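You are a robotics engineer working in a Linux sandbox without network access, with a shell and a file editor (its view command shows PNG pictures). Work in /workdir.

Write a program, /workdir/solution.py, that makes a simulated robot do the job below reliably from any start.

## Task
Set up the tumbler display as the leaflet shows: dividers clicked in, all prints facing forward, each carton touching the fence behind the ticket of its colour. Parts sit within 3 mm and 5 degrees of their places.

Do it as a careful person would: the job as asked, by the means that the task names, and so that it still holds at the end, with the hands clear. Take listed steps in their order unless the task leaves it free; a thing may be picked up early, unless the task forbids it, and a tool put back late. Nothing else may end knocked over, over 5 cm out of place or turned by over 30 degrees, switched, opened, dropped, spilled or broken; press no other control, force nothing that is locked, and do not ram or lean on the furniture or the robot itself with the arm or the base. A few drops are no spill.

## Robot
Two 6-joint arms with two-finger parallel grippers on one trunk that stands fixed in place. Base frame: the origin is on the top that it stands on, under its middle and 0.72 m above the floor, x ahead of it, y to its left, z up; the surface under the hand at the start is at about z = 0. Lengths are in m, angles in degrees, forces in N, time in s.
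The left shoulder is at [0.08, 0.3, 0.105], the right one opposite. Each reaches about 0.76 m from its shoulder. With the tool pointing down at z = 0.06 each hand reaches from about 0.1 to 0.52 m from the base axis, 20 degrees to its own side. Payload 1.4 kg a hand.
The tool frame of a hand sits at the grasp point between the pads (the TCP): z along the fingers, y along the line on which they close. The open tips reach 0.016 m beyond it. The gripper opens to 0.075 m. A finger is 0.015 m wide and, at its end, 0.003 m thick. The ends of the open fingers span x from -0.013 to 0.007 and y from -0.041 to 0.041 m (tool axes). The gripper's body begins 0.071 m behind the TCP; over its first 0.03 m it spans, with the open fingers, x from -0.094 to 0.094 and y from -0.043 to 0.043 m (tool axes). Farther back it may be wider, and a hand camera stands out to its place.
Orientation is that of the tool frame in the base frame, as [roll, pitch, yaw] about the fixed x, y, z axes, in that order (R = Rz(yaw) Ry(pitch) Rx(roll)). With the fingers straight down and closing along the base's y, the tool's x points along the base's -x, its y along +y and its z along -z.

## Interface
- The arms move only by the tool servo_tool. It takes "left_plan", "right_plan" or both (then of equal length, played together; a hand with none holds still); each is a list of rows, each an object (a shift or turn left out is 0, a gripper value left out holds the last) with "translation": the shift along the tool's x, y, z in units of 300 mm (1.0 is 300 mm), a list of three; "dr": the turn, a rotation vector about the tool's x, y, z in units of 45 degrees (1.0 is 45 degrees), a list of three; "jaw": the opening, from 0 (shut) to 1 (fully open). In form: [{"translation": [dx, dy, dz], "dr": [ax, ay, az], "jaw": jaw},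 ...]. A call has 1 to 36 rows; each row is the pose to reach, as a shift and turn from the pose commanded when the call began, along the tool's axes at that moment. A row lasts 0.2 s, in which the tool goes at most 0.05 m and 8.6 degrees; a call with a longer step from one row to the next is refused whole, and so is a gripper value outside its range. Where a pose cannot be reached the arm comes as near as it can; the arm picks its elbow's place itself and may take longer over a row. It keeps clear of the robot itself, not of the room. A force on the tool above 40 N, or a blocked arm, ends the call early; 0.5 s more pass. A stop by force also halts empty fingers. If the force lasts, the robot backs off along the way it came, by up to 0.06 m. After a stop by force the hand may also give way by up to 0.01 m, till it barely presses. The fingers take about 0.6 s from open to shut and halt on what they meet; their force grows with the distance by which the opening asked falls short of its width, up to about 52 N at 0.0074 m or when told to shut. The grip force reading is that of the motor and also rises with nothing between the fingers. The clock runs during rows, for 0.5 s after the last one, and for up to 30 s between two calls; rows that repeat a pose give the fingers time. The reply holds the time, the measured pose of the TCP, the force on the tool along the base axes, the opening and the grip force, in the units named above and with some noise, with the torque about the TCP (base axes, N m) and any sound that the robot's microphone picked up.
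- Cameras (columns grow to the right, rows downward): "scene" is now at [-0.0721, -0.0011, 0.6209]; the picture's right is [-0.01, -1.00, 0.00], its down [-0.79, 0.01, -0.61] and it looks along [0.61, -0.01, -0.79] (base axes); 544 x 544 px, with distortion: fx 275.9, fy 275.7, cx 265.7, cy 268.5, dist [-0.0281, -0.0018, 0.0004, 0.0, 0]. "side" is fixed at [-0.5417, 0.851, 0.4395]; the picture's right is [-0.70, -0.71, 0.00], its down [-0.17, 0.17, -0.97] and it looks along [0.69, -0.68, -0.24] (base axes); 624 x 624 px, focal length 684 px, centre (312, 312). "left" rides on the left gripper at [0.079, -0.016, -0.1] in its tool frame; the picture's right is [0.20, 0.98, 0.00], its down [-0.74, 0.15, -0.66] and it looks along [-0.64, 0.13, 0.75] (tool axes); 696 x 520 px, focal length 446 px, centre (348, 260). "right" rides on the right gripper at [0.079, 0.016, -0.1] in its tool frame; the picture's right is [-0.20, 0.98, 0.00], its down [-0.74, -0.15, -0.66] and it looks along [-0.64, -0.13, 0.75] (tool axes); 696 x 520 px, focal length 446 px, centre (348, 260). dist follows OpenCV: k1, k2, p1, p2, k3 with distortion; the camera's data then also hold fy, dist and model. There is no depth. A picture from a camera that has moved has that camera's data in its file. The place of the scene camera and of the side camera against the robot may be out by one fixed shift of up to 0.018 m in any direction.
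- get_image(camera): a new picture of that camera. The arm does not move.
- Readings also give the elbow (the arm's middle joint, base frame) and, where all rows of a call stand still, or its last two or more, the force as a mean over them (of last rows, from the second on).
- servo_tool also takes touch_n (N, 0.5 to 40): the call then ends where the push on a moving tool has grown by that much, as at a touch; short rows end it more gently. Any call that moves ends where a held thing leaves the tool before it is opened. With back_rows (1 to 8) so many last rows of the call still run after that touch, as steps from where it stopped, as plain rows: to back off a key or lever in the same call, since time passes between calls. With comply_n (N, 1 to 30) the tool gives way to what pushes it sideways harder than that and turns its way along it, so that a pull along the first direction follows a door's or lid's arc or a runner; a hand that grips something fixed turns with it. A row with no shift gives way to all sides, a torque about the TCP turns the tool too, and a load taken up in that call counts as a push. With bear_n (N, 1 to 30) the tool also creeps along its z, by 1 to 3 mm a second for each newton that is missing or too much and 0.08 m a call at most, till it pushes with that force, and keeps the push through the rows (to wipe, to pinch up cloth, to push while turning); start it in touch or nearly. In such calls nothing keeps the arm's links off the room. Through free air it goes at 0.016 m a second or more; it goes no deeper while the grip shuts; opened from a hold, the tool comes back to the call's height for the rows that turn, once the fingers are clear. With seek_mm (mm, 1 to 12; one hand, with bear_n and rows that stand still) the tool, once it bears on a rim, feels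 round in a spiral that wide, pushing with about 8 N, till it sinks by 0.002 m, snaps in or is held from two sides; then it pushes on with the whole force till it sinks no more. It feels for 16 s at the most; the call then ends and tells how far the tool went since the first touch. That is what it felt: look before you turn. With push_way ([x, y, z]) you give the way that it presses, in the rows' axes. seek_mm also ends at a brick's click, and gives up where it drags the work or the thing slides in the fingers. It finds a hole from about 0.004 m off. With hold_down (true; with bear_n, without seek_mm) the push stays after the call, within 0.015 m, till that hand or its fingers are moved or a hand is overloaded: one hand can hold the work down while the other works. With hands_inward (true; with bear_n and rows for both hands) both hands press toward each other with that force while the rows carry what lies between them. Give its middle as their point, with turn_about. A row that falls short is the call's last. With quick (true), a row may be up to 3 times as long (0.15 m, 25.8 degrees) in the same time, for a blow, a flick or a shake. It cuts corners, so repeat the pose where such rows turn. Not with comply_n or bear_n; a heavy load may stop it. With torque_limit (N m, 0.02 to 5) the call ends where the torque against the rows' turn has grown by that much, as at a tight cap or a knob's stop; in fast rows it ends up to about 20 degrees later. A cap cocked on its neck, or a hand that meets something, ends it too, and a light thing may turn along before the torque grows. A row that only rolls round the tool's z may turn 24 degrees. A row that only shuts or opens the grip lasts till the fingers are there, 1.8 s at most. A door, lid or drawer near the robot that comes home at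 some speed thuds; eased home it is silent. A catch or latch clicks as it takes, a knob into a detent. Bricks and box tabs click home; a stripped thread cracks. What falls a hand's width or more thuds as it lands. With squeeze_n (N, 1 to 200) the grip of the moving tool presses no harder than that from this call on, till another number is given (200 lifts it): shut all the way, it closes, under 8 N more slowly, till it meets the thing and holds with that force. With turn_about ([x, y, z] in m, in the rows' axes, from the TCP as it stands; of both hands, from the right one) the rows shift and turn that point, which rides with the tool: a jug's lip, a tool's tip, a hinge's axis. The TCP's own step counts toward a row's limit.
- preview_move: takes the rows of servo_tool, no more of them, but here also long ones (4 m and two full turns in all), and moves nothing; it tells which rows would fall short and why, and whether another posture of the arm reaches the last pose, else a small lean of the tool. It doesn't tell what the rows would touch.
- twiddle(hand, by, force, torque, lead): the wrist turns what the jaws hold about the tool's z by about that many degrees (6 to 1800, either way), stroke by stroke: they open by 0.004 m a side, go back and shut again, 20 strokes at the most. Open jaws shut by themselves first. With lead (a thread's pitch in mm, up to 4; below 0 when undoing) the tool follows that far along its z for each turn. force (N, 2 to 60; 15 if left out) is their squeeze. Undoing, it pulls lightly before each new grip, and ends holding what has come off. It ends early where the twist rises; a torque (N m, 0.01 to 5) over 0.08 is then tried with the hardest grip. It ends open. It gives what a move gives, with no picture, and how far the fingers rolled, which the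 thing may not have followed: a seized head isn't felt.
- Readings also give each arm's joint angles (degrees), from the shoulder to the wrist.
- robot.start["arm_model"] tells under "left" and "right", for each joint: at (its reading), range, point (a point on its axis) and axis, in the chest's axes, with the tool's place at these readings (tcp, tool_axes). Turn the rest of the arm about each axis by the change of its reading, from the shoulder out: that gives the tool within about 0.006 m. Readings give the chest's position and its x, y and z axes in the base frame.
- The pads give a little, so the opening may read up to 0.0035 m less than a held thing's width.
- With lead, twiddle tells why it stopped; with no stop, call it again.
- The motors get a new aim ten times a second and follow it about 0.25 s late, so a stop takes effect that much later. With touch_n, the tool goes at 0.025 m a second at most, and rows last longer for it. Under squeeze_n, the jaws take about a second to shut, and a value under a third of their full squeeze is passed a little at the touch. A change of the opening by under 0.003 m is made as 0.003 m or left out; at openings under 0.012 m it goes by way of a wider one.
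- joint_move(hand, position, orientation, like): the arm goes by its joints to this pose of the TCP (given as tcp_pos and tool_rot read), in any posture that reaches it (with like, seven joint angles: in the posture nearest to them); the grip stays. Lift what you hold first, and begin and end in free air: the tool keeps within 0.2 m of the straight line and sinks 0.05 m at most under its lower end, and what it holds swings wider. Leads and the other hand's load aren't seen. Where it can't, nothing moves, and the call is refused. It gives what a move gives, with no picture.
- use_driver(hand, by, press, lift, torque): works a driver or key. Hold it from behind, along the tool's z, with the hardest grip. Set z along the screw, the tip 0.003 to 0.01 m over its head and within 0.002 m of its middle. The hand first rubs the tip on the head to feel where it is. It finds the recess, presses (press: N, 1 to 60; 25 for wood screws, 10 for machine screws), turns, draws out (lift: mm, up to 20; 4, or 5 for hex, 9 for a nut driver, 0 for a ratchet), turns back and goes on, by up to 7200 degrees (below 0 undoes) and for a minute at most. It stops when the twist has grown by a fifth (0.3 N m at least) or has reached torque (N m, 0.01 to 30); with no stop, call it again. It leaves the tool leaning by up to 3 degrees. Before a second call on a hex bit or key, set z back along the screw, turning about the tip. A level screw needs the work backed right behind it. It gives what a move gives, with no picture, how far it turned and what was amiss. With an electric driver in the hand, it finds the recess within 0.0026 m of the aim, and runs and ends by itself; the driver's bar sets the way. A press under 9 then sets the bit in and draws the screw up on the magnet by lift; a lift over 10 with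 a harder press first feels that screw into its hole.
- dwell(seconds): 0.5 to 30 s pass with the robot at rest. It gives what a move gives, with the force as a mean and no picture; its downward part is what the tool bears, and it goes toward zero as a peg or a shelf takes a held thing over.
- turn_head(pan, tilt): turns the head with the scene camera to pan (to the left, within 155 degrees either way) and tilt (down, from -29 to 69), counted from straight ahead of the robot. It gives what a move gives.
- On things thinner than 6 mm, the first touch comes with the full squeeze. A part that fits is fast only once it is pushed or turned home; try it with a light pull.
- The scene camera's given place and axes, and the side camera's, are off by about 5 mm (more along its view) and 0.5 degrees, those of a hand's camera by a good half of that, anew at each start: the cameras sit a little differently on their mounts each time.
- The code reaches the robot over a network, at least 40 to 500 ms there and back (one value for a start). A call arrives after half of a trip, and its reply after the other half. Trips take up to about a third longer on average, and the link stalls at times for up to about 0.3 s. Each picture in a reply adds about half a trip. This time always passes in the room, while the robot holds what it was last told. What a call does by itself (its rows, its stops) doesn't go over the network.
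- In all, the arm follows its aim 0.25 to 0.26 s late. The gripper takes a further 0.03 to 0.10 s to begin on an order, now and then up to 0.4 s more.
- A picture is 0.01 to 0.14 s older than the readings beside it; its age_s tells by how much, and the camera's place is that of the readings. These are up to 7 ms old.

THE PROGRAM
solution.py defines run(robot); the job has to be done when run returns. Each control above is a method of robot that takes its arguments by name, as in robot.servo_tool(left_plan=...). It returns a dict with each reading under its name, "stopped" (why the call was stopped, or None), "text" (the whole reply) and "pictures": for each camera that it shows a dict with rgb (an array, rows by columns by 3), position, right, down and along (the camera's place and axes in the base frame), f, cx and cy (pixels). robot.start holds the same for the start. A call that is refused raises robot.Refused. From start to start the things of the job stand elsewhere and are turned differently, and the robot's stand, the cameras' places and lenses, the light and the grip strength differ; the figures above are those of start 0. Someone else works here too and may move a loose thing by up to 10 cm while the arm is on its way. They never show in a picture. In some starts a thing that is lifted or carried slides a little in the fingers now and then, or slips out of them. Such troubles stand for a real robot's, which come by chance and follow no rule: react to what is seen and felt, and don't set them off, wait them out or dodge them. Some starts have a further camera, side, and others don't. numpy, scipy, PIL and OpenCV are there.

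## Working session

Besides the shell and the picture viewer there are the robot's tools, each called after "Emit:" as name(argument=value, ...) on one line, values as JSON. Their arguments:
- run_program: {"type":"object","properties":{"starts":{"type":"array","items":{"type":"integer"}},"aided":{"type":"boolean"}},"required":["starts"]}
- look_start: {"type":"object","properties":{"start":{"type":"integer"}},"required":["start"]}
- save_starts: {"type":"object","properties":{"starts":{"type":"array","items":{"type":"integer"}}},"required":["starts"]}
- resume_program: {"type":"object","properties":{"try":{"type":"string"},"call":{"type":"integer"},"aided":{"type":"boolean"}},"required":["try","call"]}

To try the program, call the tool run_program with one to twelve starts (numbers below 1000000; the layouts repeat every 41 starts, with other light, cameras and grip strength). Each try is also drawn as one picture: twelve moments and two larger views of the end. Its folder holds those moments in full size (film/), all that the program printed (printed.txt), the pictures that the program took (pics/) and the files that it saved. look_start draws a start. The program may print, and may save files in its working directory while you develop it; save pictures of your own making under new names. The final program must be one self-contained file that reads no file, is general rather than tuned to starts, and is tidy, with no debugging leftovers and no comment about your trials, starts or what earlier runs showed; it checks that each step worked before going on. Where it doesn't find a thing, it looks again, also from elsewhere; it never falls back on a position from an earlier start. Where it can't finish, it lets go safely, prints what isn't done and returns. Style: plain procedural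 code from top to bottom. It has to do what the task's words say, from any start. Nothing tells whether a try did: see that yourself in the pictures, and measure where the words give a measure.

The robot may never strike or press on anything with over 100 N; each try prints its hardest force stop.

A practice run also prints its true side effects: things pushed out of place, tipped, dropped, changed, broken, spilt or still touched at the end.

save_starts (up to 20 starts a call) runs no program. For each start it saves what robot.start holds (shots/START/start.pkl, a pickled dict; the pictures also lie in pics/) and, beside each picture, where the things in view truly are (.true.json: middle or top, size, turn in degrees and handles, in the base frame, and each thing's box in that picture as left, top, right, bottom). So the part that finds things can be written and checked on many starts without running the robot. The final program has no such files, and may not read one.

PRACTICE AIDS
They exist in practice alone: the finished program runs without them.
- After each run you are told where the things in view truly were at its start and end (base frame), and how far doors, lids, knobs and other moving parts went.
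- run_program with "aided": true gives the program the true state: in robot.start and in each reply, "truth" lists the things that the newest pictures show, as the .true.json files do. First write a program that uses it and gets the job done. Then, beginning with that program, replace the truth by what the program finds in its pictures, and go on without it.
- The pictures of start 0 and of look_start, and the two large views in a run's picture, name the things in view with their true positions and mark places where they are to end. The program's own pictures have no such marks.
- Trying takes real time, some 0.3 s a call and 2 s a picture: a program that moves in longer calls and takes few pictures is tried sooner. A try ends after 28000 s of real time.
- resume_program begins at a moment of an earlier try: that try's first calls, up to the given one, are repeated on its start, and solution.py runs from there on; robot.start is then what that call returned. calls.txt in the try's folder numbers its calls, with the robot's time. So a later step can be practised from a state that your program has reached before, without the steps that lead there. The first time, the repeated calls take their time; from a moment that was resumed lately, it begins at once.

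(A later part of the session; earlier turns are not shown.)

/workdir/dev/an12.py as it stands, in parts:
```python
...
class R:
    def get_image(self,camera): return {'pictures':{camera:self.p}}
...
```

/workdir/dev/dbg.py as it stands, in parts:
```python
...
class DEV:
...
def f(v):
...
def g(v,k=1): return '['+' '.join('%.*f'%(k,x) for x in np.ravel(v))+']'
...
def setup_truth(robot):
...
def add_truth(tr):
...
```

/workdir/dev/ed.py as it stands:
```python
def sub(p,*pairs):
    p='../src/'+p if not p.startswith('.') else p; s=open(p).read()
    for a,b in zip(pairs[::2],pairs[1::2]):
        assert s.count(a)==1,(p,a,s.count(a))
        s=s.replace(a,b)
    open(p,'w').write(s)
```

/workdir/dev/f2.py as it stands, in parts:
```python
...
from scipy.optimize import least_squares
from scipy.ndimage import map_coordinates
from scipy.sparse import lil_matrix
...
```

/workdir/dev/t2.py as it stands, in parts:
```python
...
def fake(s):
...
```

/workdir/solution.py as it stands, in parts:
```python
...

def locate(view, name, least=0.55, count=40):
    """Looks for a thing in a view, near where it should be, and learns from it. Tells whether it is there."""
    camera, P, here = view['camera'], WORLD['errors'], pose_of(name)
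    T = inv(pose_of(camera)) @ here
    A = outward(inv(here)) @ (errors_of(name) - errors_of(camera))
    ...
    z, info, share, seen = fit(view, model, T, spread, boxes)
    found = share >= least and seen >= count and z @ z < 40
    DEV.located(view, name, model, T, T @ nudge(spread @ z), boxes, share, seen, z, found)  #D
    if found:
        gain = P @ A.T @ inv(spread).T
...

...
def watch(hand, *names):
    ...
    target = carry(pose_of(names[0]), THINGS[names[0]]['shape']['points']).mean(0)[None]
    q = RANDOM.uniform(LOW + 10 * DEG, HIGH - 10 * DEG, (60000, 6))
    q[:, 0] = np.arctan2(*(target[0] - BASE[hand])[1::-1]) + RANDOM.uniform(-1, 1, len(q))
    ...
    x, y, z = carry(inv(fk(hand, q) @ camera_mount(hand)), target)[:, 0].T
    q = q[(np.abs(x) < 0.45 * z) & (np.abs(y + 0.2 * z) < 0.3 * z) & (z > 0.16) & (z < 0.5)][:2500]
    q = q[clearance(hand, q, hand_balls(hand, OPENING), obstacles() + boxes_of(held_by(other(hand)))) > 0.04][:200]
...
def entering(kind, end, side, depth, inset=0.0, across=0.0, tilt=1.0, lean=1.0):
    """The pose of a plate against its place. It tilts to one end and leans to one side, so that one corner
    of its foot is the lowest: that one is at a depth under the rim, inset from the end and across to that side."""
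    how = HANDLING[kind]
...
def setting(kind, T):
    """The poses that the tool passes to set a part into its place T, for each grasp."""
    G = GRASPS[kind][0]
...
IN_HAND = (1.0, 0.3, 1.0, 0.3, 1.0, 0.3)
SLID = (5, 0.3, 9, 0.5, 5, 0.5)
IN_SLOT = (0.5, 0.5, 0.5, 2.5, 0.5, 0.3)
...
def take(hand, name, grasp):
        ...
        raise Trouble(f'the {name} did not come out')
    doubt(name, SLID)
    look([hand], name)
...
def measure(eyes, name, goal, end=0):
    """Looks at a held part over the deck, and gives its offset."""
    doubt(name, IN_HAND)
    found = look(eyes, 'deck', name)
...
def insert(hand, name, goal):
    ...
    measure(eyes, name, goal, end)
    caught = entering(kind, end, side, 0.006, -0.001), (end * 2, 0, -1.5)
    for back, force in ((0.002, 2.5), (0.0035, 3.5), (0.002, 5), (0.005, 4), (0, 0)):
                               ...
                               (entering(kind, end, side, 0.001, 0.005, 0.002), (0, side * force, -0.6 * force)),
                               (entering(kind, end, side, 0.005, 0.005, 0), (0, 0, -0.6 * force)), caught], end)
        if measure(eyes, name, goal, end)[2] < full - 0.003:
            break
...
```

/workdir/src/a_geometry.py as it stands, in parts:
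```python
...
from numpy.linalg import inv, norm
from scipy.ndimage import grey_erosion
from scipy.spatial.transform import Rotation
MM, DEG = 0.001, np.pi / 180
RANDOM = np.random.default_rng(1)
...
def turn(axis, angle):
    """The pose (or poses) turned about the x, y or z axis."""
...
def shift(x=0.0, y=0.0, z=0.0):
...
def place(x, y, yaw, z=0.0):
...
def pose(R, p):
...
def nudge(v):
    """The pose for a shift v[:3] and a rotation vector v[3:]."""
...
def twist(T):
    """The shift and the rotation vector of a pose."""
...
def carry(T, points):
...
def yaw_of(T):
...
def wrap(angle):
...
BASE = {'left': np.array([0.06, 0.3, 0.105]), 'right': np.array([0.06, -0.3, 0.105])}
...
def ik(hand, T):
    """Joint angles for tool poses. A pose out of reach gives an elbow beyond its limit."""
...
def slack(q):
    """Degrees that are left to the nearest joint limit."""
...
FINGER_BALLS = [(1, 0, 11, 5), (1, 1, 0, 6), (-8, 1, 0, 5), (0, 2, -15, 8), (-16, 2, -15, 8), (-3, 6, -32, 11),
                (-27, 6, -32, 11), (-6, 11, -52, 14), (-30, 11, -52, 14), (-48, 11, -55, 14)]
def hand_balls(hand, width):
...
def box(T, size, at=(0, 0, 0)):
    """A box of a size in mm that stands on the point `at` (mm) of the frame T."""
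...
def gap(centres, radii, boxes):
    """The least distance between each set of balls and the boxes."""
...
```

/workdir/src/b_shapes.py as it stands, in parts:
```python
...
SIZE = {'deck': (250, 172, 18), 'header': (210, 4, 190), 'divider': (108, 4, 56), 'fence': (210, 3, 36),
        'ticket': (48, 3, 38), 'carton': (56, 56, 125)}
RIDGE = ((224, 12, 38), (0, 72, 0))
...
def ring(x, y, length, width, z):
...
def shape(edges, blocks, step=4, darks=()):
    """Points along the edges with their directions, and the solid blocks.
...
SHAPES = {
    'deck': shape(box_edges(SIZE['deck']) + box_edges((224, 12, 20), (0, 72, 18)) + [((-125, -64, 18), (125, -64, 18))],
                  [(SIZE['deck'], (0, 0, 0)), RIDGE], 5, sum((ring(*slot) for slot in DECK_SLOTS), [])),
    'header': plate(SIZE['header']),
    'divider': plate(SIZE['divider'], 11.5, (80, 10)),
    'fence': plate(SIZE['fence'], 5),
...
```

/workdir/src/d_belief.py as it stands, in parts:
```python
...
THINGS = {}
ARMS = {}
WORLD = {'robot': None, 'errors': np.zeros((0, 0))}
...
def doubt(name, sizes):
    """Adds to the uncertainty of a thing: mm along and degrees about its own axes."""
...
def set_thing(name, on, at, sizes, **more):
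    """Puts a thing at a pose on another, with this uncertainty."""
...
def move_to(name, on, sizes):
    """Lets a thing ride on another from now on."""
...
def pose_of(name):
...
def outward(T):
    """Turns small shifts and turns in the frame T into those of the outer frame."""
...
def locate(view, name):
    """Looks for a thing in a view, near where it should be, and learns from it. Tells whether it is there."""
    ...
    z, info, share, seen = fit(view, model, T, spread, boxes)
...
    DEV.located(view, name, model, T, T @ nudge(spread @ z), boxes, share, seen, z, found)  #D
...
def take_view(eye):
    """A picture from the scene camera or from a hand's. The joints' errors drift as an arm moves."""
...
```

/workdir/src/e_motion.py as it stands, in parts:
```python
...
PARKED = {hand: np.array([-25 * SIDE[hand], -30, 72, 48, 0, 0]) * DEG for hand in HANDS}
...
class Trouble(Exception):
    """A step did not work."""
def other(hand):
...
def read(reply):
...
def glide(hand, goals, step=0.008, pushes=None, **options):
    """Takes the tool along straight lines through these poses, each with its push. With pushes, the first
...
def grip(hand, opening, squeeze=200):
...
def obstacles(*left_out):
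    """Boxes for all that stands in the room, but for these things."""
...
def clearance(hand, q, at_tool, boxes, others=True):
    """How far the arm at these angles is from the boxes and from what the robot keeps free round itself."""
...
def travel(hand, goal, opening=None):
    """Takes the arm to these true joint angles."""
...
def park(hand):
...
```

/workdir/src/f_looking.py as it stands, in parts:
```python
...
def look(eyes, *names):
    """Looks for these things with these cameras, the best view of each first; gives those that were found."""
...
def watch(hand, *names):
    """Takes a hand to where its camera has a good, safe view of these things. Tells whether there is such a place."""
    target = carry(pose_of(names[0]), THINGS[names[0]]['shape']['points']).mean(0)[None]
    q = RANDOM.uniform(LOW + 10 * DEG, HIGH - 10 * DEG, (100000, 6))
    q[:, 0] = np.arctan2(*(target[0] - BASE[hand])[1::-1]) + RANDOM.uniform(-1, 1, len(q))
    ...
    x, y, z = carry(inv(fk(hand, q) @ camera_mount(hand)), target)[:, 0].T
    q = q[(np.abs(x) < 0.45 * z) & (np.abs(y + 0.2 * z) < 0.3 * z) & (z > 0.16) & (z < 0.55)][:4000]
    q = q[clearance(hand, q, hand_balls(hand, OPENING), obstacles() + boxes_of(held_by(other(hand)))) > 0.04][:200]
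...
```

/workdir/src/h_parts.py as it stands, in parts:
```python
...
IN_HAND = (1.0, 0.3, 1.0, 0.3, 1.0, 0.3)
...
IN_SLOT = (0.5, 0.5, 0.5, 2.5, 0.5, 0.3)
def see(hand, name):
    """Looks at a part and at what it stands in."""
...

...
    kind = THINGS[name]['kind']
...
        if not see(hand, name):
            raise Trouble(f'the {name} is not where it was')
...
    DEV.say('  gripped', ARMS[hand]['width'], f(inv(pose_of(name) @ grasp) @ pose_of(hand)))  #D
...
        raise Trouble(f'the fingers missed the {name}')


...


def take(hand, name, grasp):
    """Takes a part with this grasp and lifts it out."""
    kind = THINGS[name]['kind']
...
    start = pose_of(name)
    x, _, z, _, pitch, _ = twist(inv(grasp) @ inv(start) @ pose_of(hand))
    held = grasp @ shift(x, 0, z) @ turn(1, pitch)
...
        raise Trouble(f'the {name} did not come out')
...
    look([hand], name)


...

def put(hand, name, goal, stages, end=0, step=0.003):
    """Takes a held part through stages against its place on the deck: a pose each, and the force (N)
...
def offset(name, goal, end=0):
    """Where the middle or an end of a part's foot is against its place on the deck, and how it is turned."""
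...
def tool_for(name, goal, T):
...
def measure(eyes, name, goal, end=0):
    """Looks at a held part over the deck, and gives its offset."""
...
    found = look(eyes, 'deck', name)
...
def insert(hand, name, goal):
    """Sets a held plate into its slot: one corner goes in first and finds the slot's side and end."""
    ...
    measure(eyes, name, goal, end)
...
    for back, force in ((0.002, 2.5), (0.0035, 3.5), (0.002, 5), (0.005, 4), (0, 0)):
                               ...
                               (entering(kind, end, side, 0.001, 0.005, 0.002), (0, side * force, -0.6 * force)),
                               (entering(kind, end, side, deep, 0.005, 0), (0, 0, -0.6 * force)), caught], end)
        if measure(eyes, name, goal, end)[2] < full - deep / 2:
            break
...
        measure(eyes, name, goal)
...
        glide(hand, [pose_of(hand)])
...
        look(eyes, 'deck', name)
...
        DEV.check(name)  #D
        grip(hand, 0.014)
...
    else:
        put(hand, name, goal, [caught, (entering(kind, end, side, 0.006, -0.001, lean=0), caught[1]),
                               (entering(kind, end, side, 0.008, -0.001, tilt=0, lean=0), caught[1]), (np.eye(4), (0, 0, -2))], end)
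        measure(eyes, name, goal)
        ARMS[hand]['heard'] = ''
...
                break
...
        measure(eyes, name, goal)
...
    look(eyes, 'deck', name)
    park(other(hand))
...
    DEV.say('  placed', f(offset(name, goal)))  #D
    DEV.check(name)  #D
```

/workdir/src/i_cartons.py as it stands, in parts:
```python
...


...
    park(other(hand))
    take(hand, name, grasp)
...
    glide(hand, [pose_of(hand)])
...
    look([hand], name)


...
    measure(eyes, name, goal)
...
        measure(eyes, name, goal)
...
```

```bash
cd /workdir/dev; cat > ../src/g_grasps.py <<'E'
# ---------------------------------------------------------------- choosing grasps

# The steps of the leaflet: each part with its place along the deck, in mm.
LANES = {'yellow': -66, 'pink': 0, 'blue': 66}
STEPS = ([('header', 0)] + [('divider', x) for x in (-99, -33, 33, 99)] + [('fence', 0)]
         + [(kind, x) for kind in ('carton', 'ticket') for x in LANES.values()])
# For each kind of thing, in m and degrees: the opening to come with and to let go with, how far the hand stands
# back, how far it lifts, the length of the foot, its depth in the deck, and the tilt and lean to go in with.
HANDLING = {
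    'header': dict(opening=0.03, loose=0.016, back=0.07, lift=0.04, foot=0.21, depth=0.031, tilt=3.5, lean=5),
    'divider': dict(opening=0.022, loose=0.014, back=0.045, lift=0.035, foot=0.08, depth=0.01, tilt=6, lean=7),
    'fence': dict(opening=0.022, loose=0.012, back=0.04, lift=0.035, foot=0.21, depth=0.011, tilt=2.5, lean=6),
    'ticket': dict(opening=0.02, loose=0.012, back=0.035, lift=0.035, foot=0.048, depth=0.011, tilt=7, lean=17),
    'carton': dict(opening=0.075, loose=0.07, back=0.06, lift=0.03, foot=0.056, depth=0.0, tilt=0, lean=0),
    'deck': dict(opening=0.036, loose=0.03, back=0.04, lift=0.0)}


def homes(kind, x):
    """The place of a part on the deck; a plain part may go in either way round."""
    y, rim = {'header': (72, 38), 'divider': (8, 18), 'fence': (-52, 18), 'ticket': (-75, 18), 'carton': (-22.5, 18)}[kind]
    turns = {'divider': [90, -90], 'fence': [0, 180]}.get(kind, [0])
    return place(x * MM, y * MM, np.array(turns) * DEG, rim * MM - HANDLING[kind]['depth'])


def parts_for(kind, x):
    """The parts that are still to be set and would do for a step."""
    return [name for name, thing in THINGS.items() if thing['kind'] == kind and not thing.get('done')
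            and LANES.get(name.split()[0], x) == x]


def grasp_set(kind):
    """Poses of the tool on a thing, and how much each is disliked. The deck is held by its ridge."""
    tilts = np.arange(-60, 61, 7.5)
    if kind == 'header':
        spots = [(x, 160, a) for x in np.linspace(-75, 75, 5) for a in tilts]
        spots += [(k * 80, z, k * a) for k in (-1, 1) for z in (70, 100, 130, 160) for a in np.arange(30, 101, 10)]
    else:
        xs, z = {'divider': (np.arange(-24, 25, 12), 38), 'fence': (np.arange(-82.5, 83, 16.5), 34), 'carton': ([0], 107),
                 'ticket': ([-6, 0, 6], 37), 'deck': (np.arange(-90, 91, 30), 38)}[kind]
        spots = [(x, z - 6 * abs(np.sin(a * DEG)) * (kind != 'deck'), a) for x in xs for a in tilts]
    faces = np.arange(0, 360, 90 if kind == 'carton' else 180) * DEG
    poses = np.array([shift(y=RIDGE[1][1] * MM * (kind == 'deck')) @ turn(2, face) @ shift(x * MM, 0, z * MM)
                      @ turn(1, np.pi + a * DEG) for x, z, a in spots for face in faces])
    dislike = [abs(x) / SIZE[kind][0] + (a / 70) ** 2 * (0.2 if kind == 'header' else 1) for x, _, a in spots]
    body = hand_balls('right', 0)[2 * len(FINGER_BALLS):] * (1, 0, 1, 1)
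    free = gap(carry(poses, body[:, :3]), body[:, 3], [box(np.eye(4), SIZE[kind])]) > 0.003
    return poses[free], np.repeat(dislike, len(faces))[free]


GRASPS = {kind: grasp_set(kind) for kind in HANDLING}


def entering(kind, end, side, depth, inset=0.0, across=0.0, tilt=1.0, lean=1.0):
    """The pose of a plate against its place. It tilts to one end and leans to one side, so that one corner
    of its foot is the lowest: that one is at a depth under the rim, inset from the end and across to that side."""
    how = HANDLING[kind]
    corner = end * how['foot'] / 2
    return (shift(corner - end * inset, side * across, how['depth'] - depth) @ turn(0, -side * lean * how['lean'] * DEG)
            @ turn(1, end * tilt * how['tilt'] * DEG) @ shift(-corner))


# A ticket goes in leaning forward, for the hand has no room before the cartons. Then the opened
# fingers stand it up, so that it drops home: they are where they would hold it in this pose.
TICKET_GUIDE = shift(z=0.04) @ turn(0, 22 * DEG) @ shift(z=-0.03)


def taking(kind, T):
    """The poses that the tool passes to take a thing at T, for each grasp."""
    G = T @ GRASPS[kind][0]
    return np.stack([G, G @ shift(z=-HANDLING[kind]['back']), shift(z=HANDLING[kind]['lift']) @ G])


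def setting(kind, T):
    """The poses that the tool passes to set a part into its place T, for each grasp."""
    if kind == 'carton':
        seated, above = np.eye(4), shift(0, 0.004, 0.06)
    else:
        seated = TICKET_GUIDE if kind == 'ticket' else np.eye(4)
        above = entering(kind, 1, -1, -0.03, tilt=0, lean=kind == 'ticket')
    G = GRASPS[kind][0]
    return np.stack([T @ seated @ G, T @ seated @ G @ shift(z=-HANDLING[kind]['back']), T @ above @ G])


def ease(hand, poses, opening, boxes):
    """How easily the arm takes all poses along the first axis: from 0 (just) to 1; below 0 it can't."""
    q = ik(hand, poses)
    score = np.minimum((slack(q - ARMS[hand]['bias']).min(0) - 3) / 20, 1)
    some = score > 0
    if boxes and some.any():
        room = clearance(hand, q[:, some], hand_balls(hand, opening), boxes, False).min(0)
        score[some] = np.minimum(score[some], (room + 0.002) / 0.008)
    return score


def grasp_scores(name, sources, places):
    """For each hand, each pair of a source and a place, and each grasp: how well it brings a part there."""
    kind = THINGS[name]['kind']
    boxes, how = obstacles(name), HANDLING[kind]
    both = np.array([np.minimum(ease(hand, taking(kind, sources[:, None]), how['opening'], boxes),
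                                ease(hand, setting(kind, places[:, None]), how['loose'], boxes)) for hand in HANDS])
    return np.where(both > 0, np.sqrt(np.abs(both)) - 0.5 * GRASPS[kind][1], -np.inf)


def best_grasp(name, places):
    """The score, hand, grasp and place with which a part gets most easily to one of these places (base frame)."""
    scores = grasp_scores(name, pose_of(name)[None], places)
    hand, k, grasp = np.unravel_index(scores.argmax(), scores.shape)
    return scores.max(), HANDS[hand], GRASPS[THINGS[name]['kind']][0][grasp], k

E
cat > ../src/j_deck.py <<'E'
# ---------------------------------------------------------------- turning the deck to where the arms can work on it


def deck_ease(decks, steps, boxes=None):
    """For each pose of the deck: how easy the hardest of these steps would be. With boxes (and one pose)
    the arms' room is checked too."""
    built = [box(np.eye(4), *part) for part in SHAPES['deck']['blocks']]
    least = np.ones(len(decks))
    for kind, x in STEPS:
        how, alive = HANDLING[kind], np.flatnonzero(least > 0)
        best = np.full(len(alive), -1.0 if (kind, x) in steps else 1.0)
        room = boxes and boxes + [(to_box @ inv(decks[0]), half) for to_box, half in built]
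        for hand in HANDS if (kind, x) in steps and len(alive) else ():
            balls = hand_balls(hand, how['loose'])
            take = np.min([ease(hand, taking(kind, pose_of(name)), how['opening'], obstacles(name, 'deck'))
                           for name in parts_for(kind, x) if kind != 'carton'] or [1], 0)
            for home in homes(kind, x):
                tools = setting(kind, home)
                limit = np.minimum(take, (gap(carry(tools, balls[:, :3]), balls[:, 3], built).min(0) + 0.002) / 0.008)
                limit = np.minimum(limit, 1.2 - 0.7 * GRASPS[kind][1])
                for some in np.array_split(np.flatnonzero(limit > 0), 8):
                    poses = decks[alive, None] @ tools[:, None, some]
                    best = np.maximum(best, np.minimum(ease(hand, poses, how['loose'], room), limit[some]).max(1, initial=-1))
        least[alive] = np.minimum(least[alive], best)
        built.append(box(homes(kind, x)[0], SIZE[kind]))
    return least


def on_deck():
    return ['deck'] + [name for name, thing in THINGS.items() if thing['on'] == 'deck']


def deck_way(steps, enough):
    """Poses that lead the deck, past all that stands round it, to a place where these steps are easy.
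    There are none if it is well enough where it is."""
    here, boxes = pose_of('deck'), obstacles(*on_deck())
    now = deck_ease(here[None], steps, boxes)[0]
    DEV.say('  deck ease', now)  #D
    if now > enough:
        return []
    x, y, yaw = np.mgrid[-10:11, -10:11, -18:19]
    decks = place(here[0, 3] + x * 0.02, here[1, 3] + y * 0.02, yaw_of(here) + yaw * 10 * DEG)
    rim = shape(ring(0, 0, *SIZE['deck'][:2], 10), [], 15)['points']
    room = gap(carry(decks, rim), 0, boxes[1:] + [box(shift(*BASE[hand][:2]), (170, 170, 100)) for hand in HANDS])
    free = (room > min(0.008, room[10, 10, 18] - 0.003)) & (np.abs(decks[..., 0, 3] - 0.31) < 0.13)
    toll = np.where(free, 100 * np.maximum(0, 0.03 - room), np.inf)
    strides = norm(np.mgrid[-1:2, -1:2, -1:2], axis=0)
    cost = np.where(x * x + y * y + yaw * yaw, np.inf, 0)
    for _ in range(40):
        cost = np.minimum(cost, grey_erosion(cost, structure=-strides, mode='constant', cval=np.inf) + toll)
    spots = np.argwhere(np.isfinite(cost) & (room > 0.015) & ((x + y + yaw) % 3 == 0))
    worth = deck_ease(decks[tuple(spots.T)], steps)
    bonus = 4 * np.minimum(room, 0.04)[tuple(spots.T)] - 0.012 * cost[tuple(spots.T)]
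    best, end = max(now, 0) * 1.3 - 9 * (now <= 0), None
    for _ in range(25):
        k = np.where(worth > 0, np.minimum(worth, 0.7) + bonus, -np.inf).argmax()
        if worth[k] <= 0 or min(worth[k], 0.7) + bonus[k] < best + 0.05:
            break
        exact = deck_ease(decks[tuple(spots[k])][None], steps, boxes)[0]
        if exact > 0.05 and min(exact, 0.7) + bonus[k] > best:
            best, end = min(exact, 0.7) + bonus[k], spots[k]
            DEV.say('   candidate', f(decks[tuple(end)]), g([worth[k], exact, cost[tuple(end)], room[tuple(end)]], 2))  #D
        near = np.abs(spots - spots[k]).max(1) <= 2
        worth[near] = np.minimum(worth[near], exact + 0.15)
        worth[k] = -1
    way, cost = [], np.pad(cost, 1, constant_values=np.inf)
    while end is not None and cost[tuple(end + 1)] > 0:
        way.insert(0, decks[tuple(end)])
        around = cost[tuple(slice(k, k + 3) for k in end)] + np.where(strides, strides, np.inf)
        end = end + np.unravel_index(around.argmin(), around.shape) - 1
    return way


def drag_deck(way):
    """Takes the deck by its ridge and slides it along these poses, as far as one grip allows."""
    here, how, best = pose_of('deck'), HANDLING['deck'], (0, None, None, 0)
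    lead = np.clip(wrap(yaw_of(way[-1]) - yaw_of(here)), -25 * DEG, 25 * DEG)
    tools = np.array(way)[:, None] @ GRASPS['deck'][0]
    ahead = shift(*tools[..., :3, 3].T).swapaxes(0, 1)
    ahead = ahead @ turn(2, lead) @ inv(ahead) @ tools
    for hand in HANDS:
        start = ease(hand, taking('deck', here), how['opening'], obstacles(*on_deck()))
        along = np.minimum.accumulate(np.minimum(start, ease(hand, np.stack([tools, ahead]), 0.02, obstacles(*on_deck()))))
        score = np.sqrt(np.clip(along, 0, 0.5)).sum(0) * (1 - 0.3 * GRASPS['deck'][1])
        if score.max() > best[0]:
            best = (score.max(), hand, GRASPS['deck'][0][score.argmax()], (along[:, score.argmax()] > 0).sum())
    _, hand, grasp, count = best
    if not count:
        raise Trouble('no hand can turn the deck')
    DEV.say('DRAG', hand, f(grasp), count, 'of', len(way), f(here), f(way[-1]))  #D
    park(other(hand))
    close_on(hand, 'deck', grasp, RIDGE[0][1] * MM)
    aim = pose_of(hand)
    for k in list(range(min(1, count - 1), count - 1, 2)) + [count - 1] * 5:
        miss = twist(inv(pose_of('deck')) @ way[k]) * (1, 1, 0, 0, 0, 1)
        size = max(norm(miss[:2]) / 0.008, abs(miss[5]) / (3 * DEG))
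        if size < 1 and k == count - 1:
            break
        miss *= min(1, 6 / size)
        goal = pose_of('deck') @ nudge(miss) @ inv(pose_of('deck')) @ aim
        lag = twist(inv(pose_of('deck') @ nudge(miss) @ grasp) @ goal)
        if slack(ik(hand, goal)) < 0 or norm(lag[:3]) > 0.06 or norm(lag[3:]) > 45 * DEG:
            break
        before = pose_of(hand)
        stop = glide(hand, [aim, goal], 0.008, np.zeros((2, 6)))
        aim, moved = goal, twist(inv(pose_of('deck')) @ pose_of(hand) @ inv(before) @ pose_of('deck'))
        THINGS['deck']['at'] = THINGS['deck']['at'] @ nudge(moved * (0.8, 0.8, 0, 0, 0, 0.7))
        doubt('deck', (10, 10, 0, 0, 0, 6))
        found = look(['scene', hand], 'deck')
        DEV.say('  drag', k, f(inv(way[k]) @ pose_of('deck')), 'lag', f(lag), 'grip', f(inv(pose_of('deck') @ grasp) @ pose_of(hand)), ARMS[hand]['width'], ARMS[hand]['force'])  #D
        if stop or not found or ARMS[hand]['width'] < 0.006:
            break
    slid = twist(inv(pose_of('deck') @ grasp) @ pose_of(hand))[0]
    glide(hand, [aim, pose_of('deck') @ grasp @ shift(slid)], 0.008, np.zeros((2, 6)))
    let_go(hand, 'deck')
    doubt('deck', (5, 5, 0, 0, 0, 3))
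    look(['scene', hand], 'deck')

E
python3 - <<'E'
from ed import sub
sub('a_geometry.py',"import map_coordinates","import grey_erosion")
s=open('../src/h_parts.py').read()
a,b=s.index('def take('),s.index('def put(')
s=s[:a]+'''def close_on(hand, name, grasp, thickness):
    """Comes up to a thing, looking as it goes, and grips it."""
    kind = THINGS[name]['kind']
    back = HANDLING[kind]['back']
    travel(hand, ik(hand, pose_of(name) @ grasp @ shift(z=-back)), HANDLING[kind]['opening'])
    doubt(name, IN_SLOT if THINGS[name]['on'] else ON_TABLE)
    for ahead in (0.5, 0):
        if not see(hand, name):
            raise Trouble(f'the {name} is not where it was')
        if glide(hand, [pose_of(name) @ grasp @ shift(z=-back * k) for k in (ahead + 0.4, ahead)]):
            raise Trouble(f'the hand met something on its way to the {name}')
    grip(hand, 0, CARTON_SQUEEZE if kind == 'carton' else 200)
    DEV.say('  gripped', ARMS[hand]['width'], f(inv(pose_of(name) @ grasp) @ pose_of(hand)))  #D
    if not max(0.0012, thickness - 0.0045) < ARMS[hand]['width'] < thickness + 0.004:
        raise Trouble(f'the fingers missed the {name}')


def let_go(hand, name):
    """Opens the fingers and draws the hand back."""
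    how = HANDLING[THINGS[name]['kind']]
    grip(hand, how['loose'])
    glide(hand, [pose_of(hand) @ shift(z=-how['back'])])


def take(hand, name, grasp):
    """Takes a part with this grasp and lifts it out."""
    kind = THINGS[name]['kind']
    close_on(hand, name, grasp, SIZE[kind][1] * MM)
    start = pose_of(name)
    x, _, z, _, pitch, _ = twist(inv(grasp) @ inv(start) @ pose_of(hand))
    held = grasp @ shift(x, 0, z) @ turn(1, pitch)
    set_thing(name, hand, inv(held), [0] * 6)
    if glide(hand, [start @ shift(z=HANDLING[kind]['lift']) @ held]):
        raise Trouble(f'the {name} did not come out')
    slid(name, SLID)
    look([hand], name)


def slid(name, sizes):
    """Allows for a held part having moved between the pads, by mm and degrees along the tool's axes."""
    A, slot = outward(inv(THINGS[name]['at'])), THINGS[name]['slot']
    WORLD['errors'][slot, slot] += A @ np.diag((np.array(sizes) * np.repeat([MM, DEG], 3)) ** 2) @ A.T


'''+s[b:]
s=s.replace("doubt(name, IN_HAND)","slid(name, IN_HAND)").replace("doubt(name, SLID)","slid(name, SLID)").replace("SLID = (5, 0.3, 9, 0.5, 5, 0.5)","SLID = (6, 0.3, 8, 0.5, 5, 0.5)\nON_TABLE = (2, 2, 0, 0, 0, 1.5)\nCARTON_SQUEEZE = 9")
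a=s.index("    put(hand, name, goal, [caught, (entering(kind, end, side, 0.006")
s=s[:a]+'''    if kind == 'ticket':
        put(hand, name, goal, [caught, (entering(kind, end, side, 0.004, -0.0005, tilt=0), (end, 0, -1.5))], end)
        measure(eyes, name, goal)
        held, foot = inv(THINGS[name]['at']), pose_of('deck') @ goal
        glide(hand, [pose_of(hand)])
        grip(hand, 0.008)
        move_to(name, 'deck', [0] * 6)
        glide(hand, [foot @ shift(y=y) @ TICKET_GUIDE @ held for y in (-0.002, 0.002, -0.001, 0)], 0.002, opening=0.011)
        set_thing(name, 'deck', goal, (1, 1, 4, 5, 2, 0.5))
        look(eyes, 'deck', name)
        DEV.say('  guided', f(offset(name, goal)))  #D
        DEV.check(name)  #D
        grip(hand, 0.014)
        glide(hand, [shift(z=0.012) @ pose_of(hand)], 0.004)
    else:
        put(hand, name, goal, [caught, (entering(kind, end, side, 0.006, -0.001, lean=0), caught[1]),
                               (entering(kind, end, side, 0.008, -0.001, tilt=0, lean=0), caught[1]), (np.eye(4), (0, 0, -2))], end)
        measure(eyes, name, goal)
        ARMS[hand]['heard'] = ''
        for force in (12, 18, 24, 30, 35) if kind == 'divider' else (5,):
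            put(hand, name, goal, [(np.eye(4), (0, 0, -2 if force < 15 else 6 - force)), (np.eye(4), (0, 0, -force))])
            DEV.say('  press', force, f(offset(name, goal)), ARMS[hand]['force'], [x for x in ARMS[hand]['heard'].splitlines() if 'heard' in x])  #D
            if 'snap' in ARMS[hand]['heard']:
                break
        put(hand, name, goal, [(np.eye(4), (0, 0, -force)), (np.eye(4), (0, 0, 0))], step=0.006)
        measure(eyes, name, goal)
        move_to(name, 'deck', (1, 0.5, 1, 2.5, 1, 0.3))
    let_go(hand, name)
    look(eyes, 'deck', name)
    park(other(hand))
    THINGS[name]['done'] = True
    DEV.say('  placed', f(offset(name, goal)))  #D
    DEV.check(name)  #D

'''
s=s.replace("caught = entering(kind, end, side, 0.006, -0.001), (end * 2, 0, -1.5)","deep = 0.004 if kind == 'ticket' else 0.006\n    caught = entering(kind, end, side, deep, -0.001), (end * 2, 0, -1.5)").replace("(entering(kind, end, side, 0.005, 0.005, 0), (0, 0, -0.6 * force))","(entering(kind, end, side, deep, 0.005, 0), (0, 0, -0.6 * force))").replace("[2] < full - 0.003:","[2] < full - deep / 2:")
open('../src/h_parts.py','w').write(s)
open('../src/i_cartons.py','w').write('''# ---------------------------------------------------------------- the cartons


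def turn_carton(name, goal):
    """Stands a carton on a free spot of the table, turned so that a hand can take it on to its goal from there."""
    spots = place(RANDOM.uniform(0.15, 0.48, 3000), RANDOM.uniform(-0.6, 0.6, 3000), RANDOM.uniform(-np.pi, np.pi, 3000))
    spots = spots[gap(carry(spots, np.array([[0, 0, 0.01], [0, 0, 0.12]])), 0.04, obstacles(name)[1:]) > 0.035][:250]
    first = grasp_scores(name, pose_of(name)[None], spots).max((0, 2))
    second = grasp_scores(name, spots, goal[None]).max((0, 2))
    score = first + np.maximum(second, -3) - norm(spots[:, :3, 3] - goal[:3, 3], axis=1)
    if not np.isfinite(score.max()):
        raise Trouble(f'no hand can take the {name}')
    spot = spots[score.argmax()]
    _, hand, grasp, _ = best_grasp(name, spot[None])
    DEV.say('TURN', name, hand, f(spot), first[score.argmax()], second[score.argmax()])  #D
    park(other(hand))
    take(hand, name, grasp)
    travel(hand, ik(hand, spot @ shift(z=0.035) @ inv(THINGS[name]['at'])))
    slid(name, SLID)
    look([hand, 'scene'], name)
    tools = [spot @ shift(z=z) @ inv(THINGS[name]['at']) for z in (0.03, 0.004, -0.004)]
    glide(hand, tools, 0.004)
    DEV.say('  set', f(inv(spot) @ pose_of(name)), ARMS[hand]['force'])  #D
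    glide(hand, [pose_of(hand)])
    here = pose_of(name)
    set_thing(name, None, place(*here[:2, 3], yaw_of(here)), (4, 4, 0.1, 0, 0, 3))
    let_go(hand, name)
    look([hand], name)


def shelve(hand, name, goal):
    """Lowers a held carton into its lane and slides it up to the fence."""
    travel(hand, ik(hand, tool_for(name, goal, shift(0, 0.005, 0.075))))
    eyes = [other(hand)] * watch(other(hand), name, 'deck') + [hand]
    slid(name, SLID)
    measure(eyes, name, goal)
    for height in (0.052, 0.005):
        glide(hand, [tool_for(name, goal, shift(0, 0.005, z)) for z in (height + 0.005, height)], 0.005)
        measure(eyes, name, goal)
    put(hand, name, goal, [(shift(0, 0.005, 0.005), (0, 0, 0)), (shift(0, 0.003, 0.001), (0, 0, 0)),
                           (shift(0, -0.001, 0.001), (0, -1.5, 0)), (shift(0, -0.001, 0), (0, -1.5, -1)),
                           (np.eye(4), (0, 0, -1))], step=0.0015)
    measure(eyes, name, goal)
    move_to(name, 'deck', (1, 1, 1, 1, 1, 1))
    let_go(hand, name)
    look(eyes, 'deck', name)
    park(other(hand))
    THINGS[name]['done'] = True
    DEV.say('  placed', f(offset(name, goal)))  #D
    DEV.check(name)  #D

''')
sub('d_belief.py',"found = share >= least and seen >= count and z @ z < 40","found = (share - 0.45) * seen ** 0.5 >= 1.6 and seen >= 18 and z @ z < 40",", least=0.55, count=40","")
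sub('f_looking.py',"(60000, 6)","(100000, 6)","(z < 0.5)][:2500]","(z < 0.55)][:4000]")
E
cat > ex7.py <<'E'
def run2(robot):
    setup_truth(robot)
    for h in HANDS:
        park(h); v=take_view(h); v['free']=v['bare']; locate(v,h+' fingers')
    add_truth(robot.get_image(camera='scene')['truth'])
    look(['scene'],'deck','header rack','divider rack','ticket rack',*[c+' carton' for c in LANES])
    for h,n in (('right','deck'),('right','ticket rack'),('left','deck'),('left','divider rack'),('left','header rack')):
        park(other(h)); watch(h,n); look([h],n)
    for k in range(5):
        way=deck_way(STEPS,0.35 if k==0 else 0.2)
        if not len(way): break
        drag_deck(way)
    for kind,x in STEPS:
        goals=homes(kind,x)
        for k in range(3):
            (s,h,G,k),n=max([(best_grasp(n,pose_of('deck')@goals),n) for n in parts_for(kind,x)],key=lambda c:c[0][0]); print('PLAN',n,x,s,h,k,f(G))
            if s>-9 or kind!='carton': break
            turn_carton(n,pose_of('deck')@goals[0])
        if s<-9: continue
        park(other(h)); take(h,n,G); (shelve if kind=='carton' else insert)(h,n,goals[k])
    for h in HANDS: park(h)
E
cat > t3.py <<'E'
exec(open('t2.py').read().split("if __name__")[0])
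DEV.say=lambda *a:DEV.log.append(a)
for s in map(int,sys.argv[1:]) if sys.argv[1:] else range(41):
    fake(s); t=time.time(); DEV.log=[]
    for h in HANDS: ARMS[h]['q']=PARKED[h]
    w=deck_way(STEPS,.35)
    print(s,g(twist(pose_of('deck'))[[0,1,5]]/(MM,MM,DEG),0),'%.2f'%DEV.log[0][1],len(w),(g(twist(w[-1])[[0,1,5]]/(MM,MM,DEG),0),DEV.log[-1][-1]) if w else '','%.0fs'%(time.time()-t),flush=True)
E
grep -n "true.json" -m1 t2.py; python3 -c "
import json,glob
for x in json.load(open('../shots/1/pics/000_scene.true.json'))['things']:
    if 'carton' in x['name']: print(x)"; timeout 550 python3 t3.py 0 1 2 3 4 5 6 7 8 9
```

```text
6:      for fn in glob.glob(f'../shots/{k}/pics/*.true.json'):
{'name': 'little tumbler carton', 'centre': [0.461, -0.337, 0.063], 'size': [0.056, 0.056, 0.125], 'yaw': 72.0, 'tilt': 0, 'foot_top_z': [0.0, 0.125], 'box': [331, 253, 355, 289]}
{'name': 'little tumbler carton', 'centre': [0.437, -0.45, 0.063], 'size': [0.056, 0.056, 0.125], 'yaw': -19.0, 'tilt': 0, 'foot_top_z': [0.0, 0.125], 'box': [366, 251, 386, 293]}
{'name': 'little tumbler carton', 'centre': [0.34, -0.303, 0.063], 'size': [0.056, 0.056, 0.125], 'yaw': 85.0, 'tilt': 0, 'foot_top_z': [0.0, 0.125], 'box': [331, 280, 366, 324]}
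0 [279 31 -168] -0.30 0  0s
1 [335 -71 -161] -1.00 0  1s
2 [265 -278 15] -1.00 0  1s
3 [311 -156 -84] -0.78 0  1s
4 [234 -127 163] -1.00 0  1s
5 [287 101 41] -1.00 0  0s
6 [280 -102 -59] -1.00 0  1s
7 [242 31 -158] -1.00 0  1s
8 [305 -28 160] -1.00 0  1s
9 [303 16 -5] -1.00 0  0s
```

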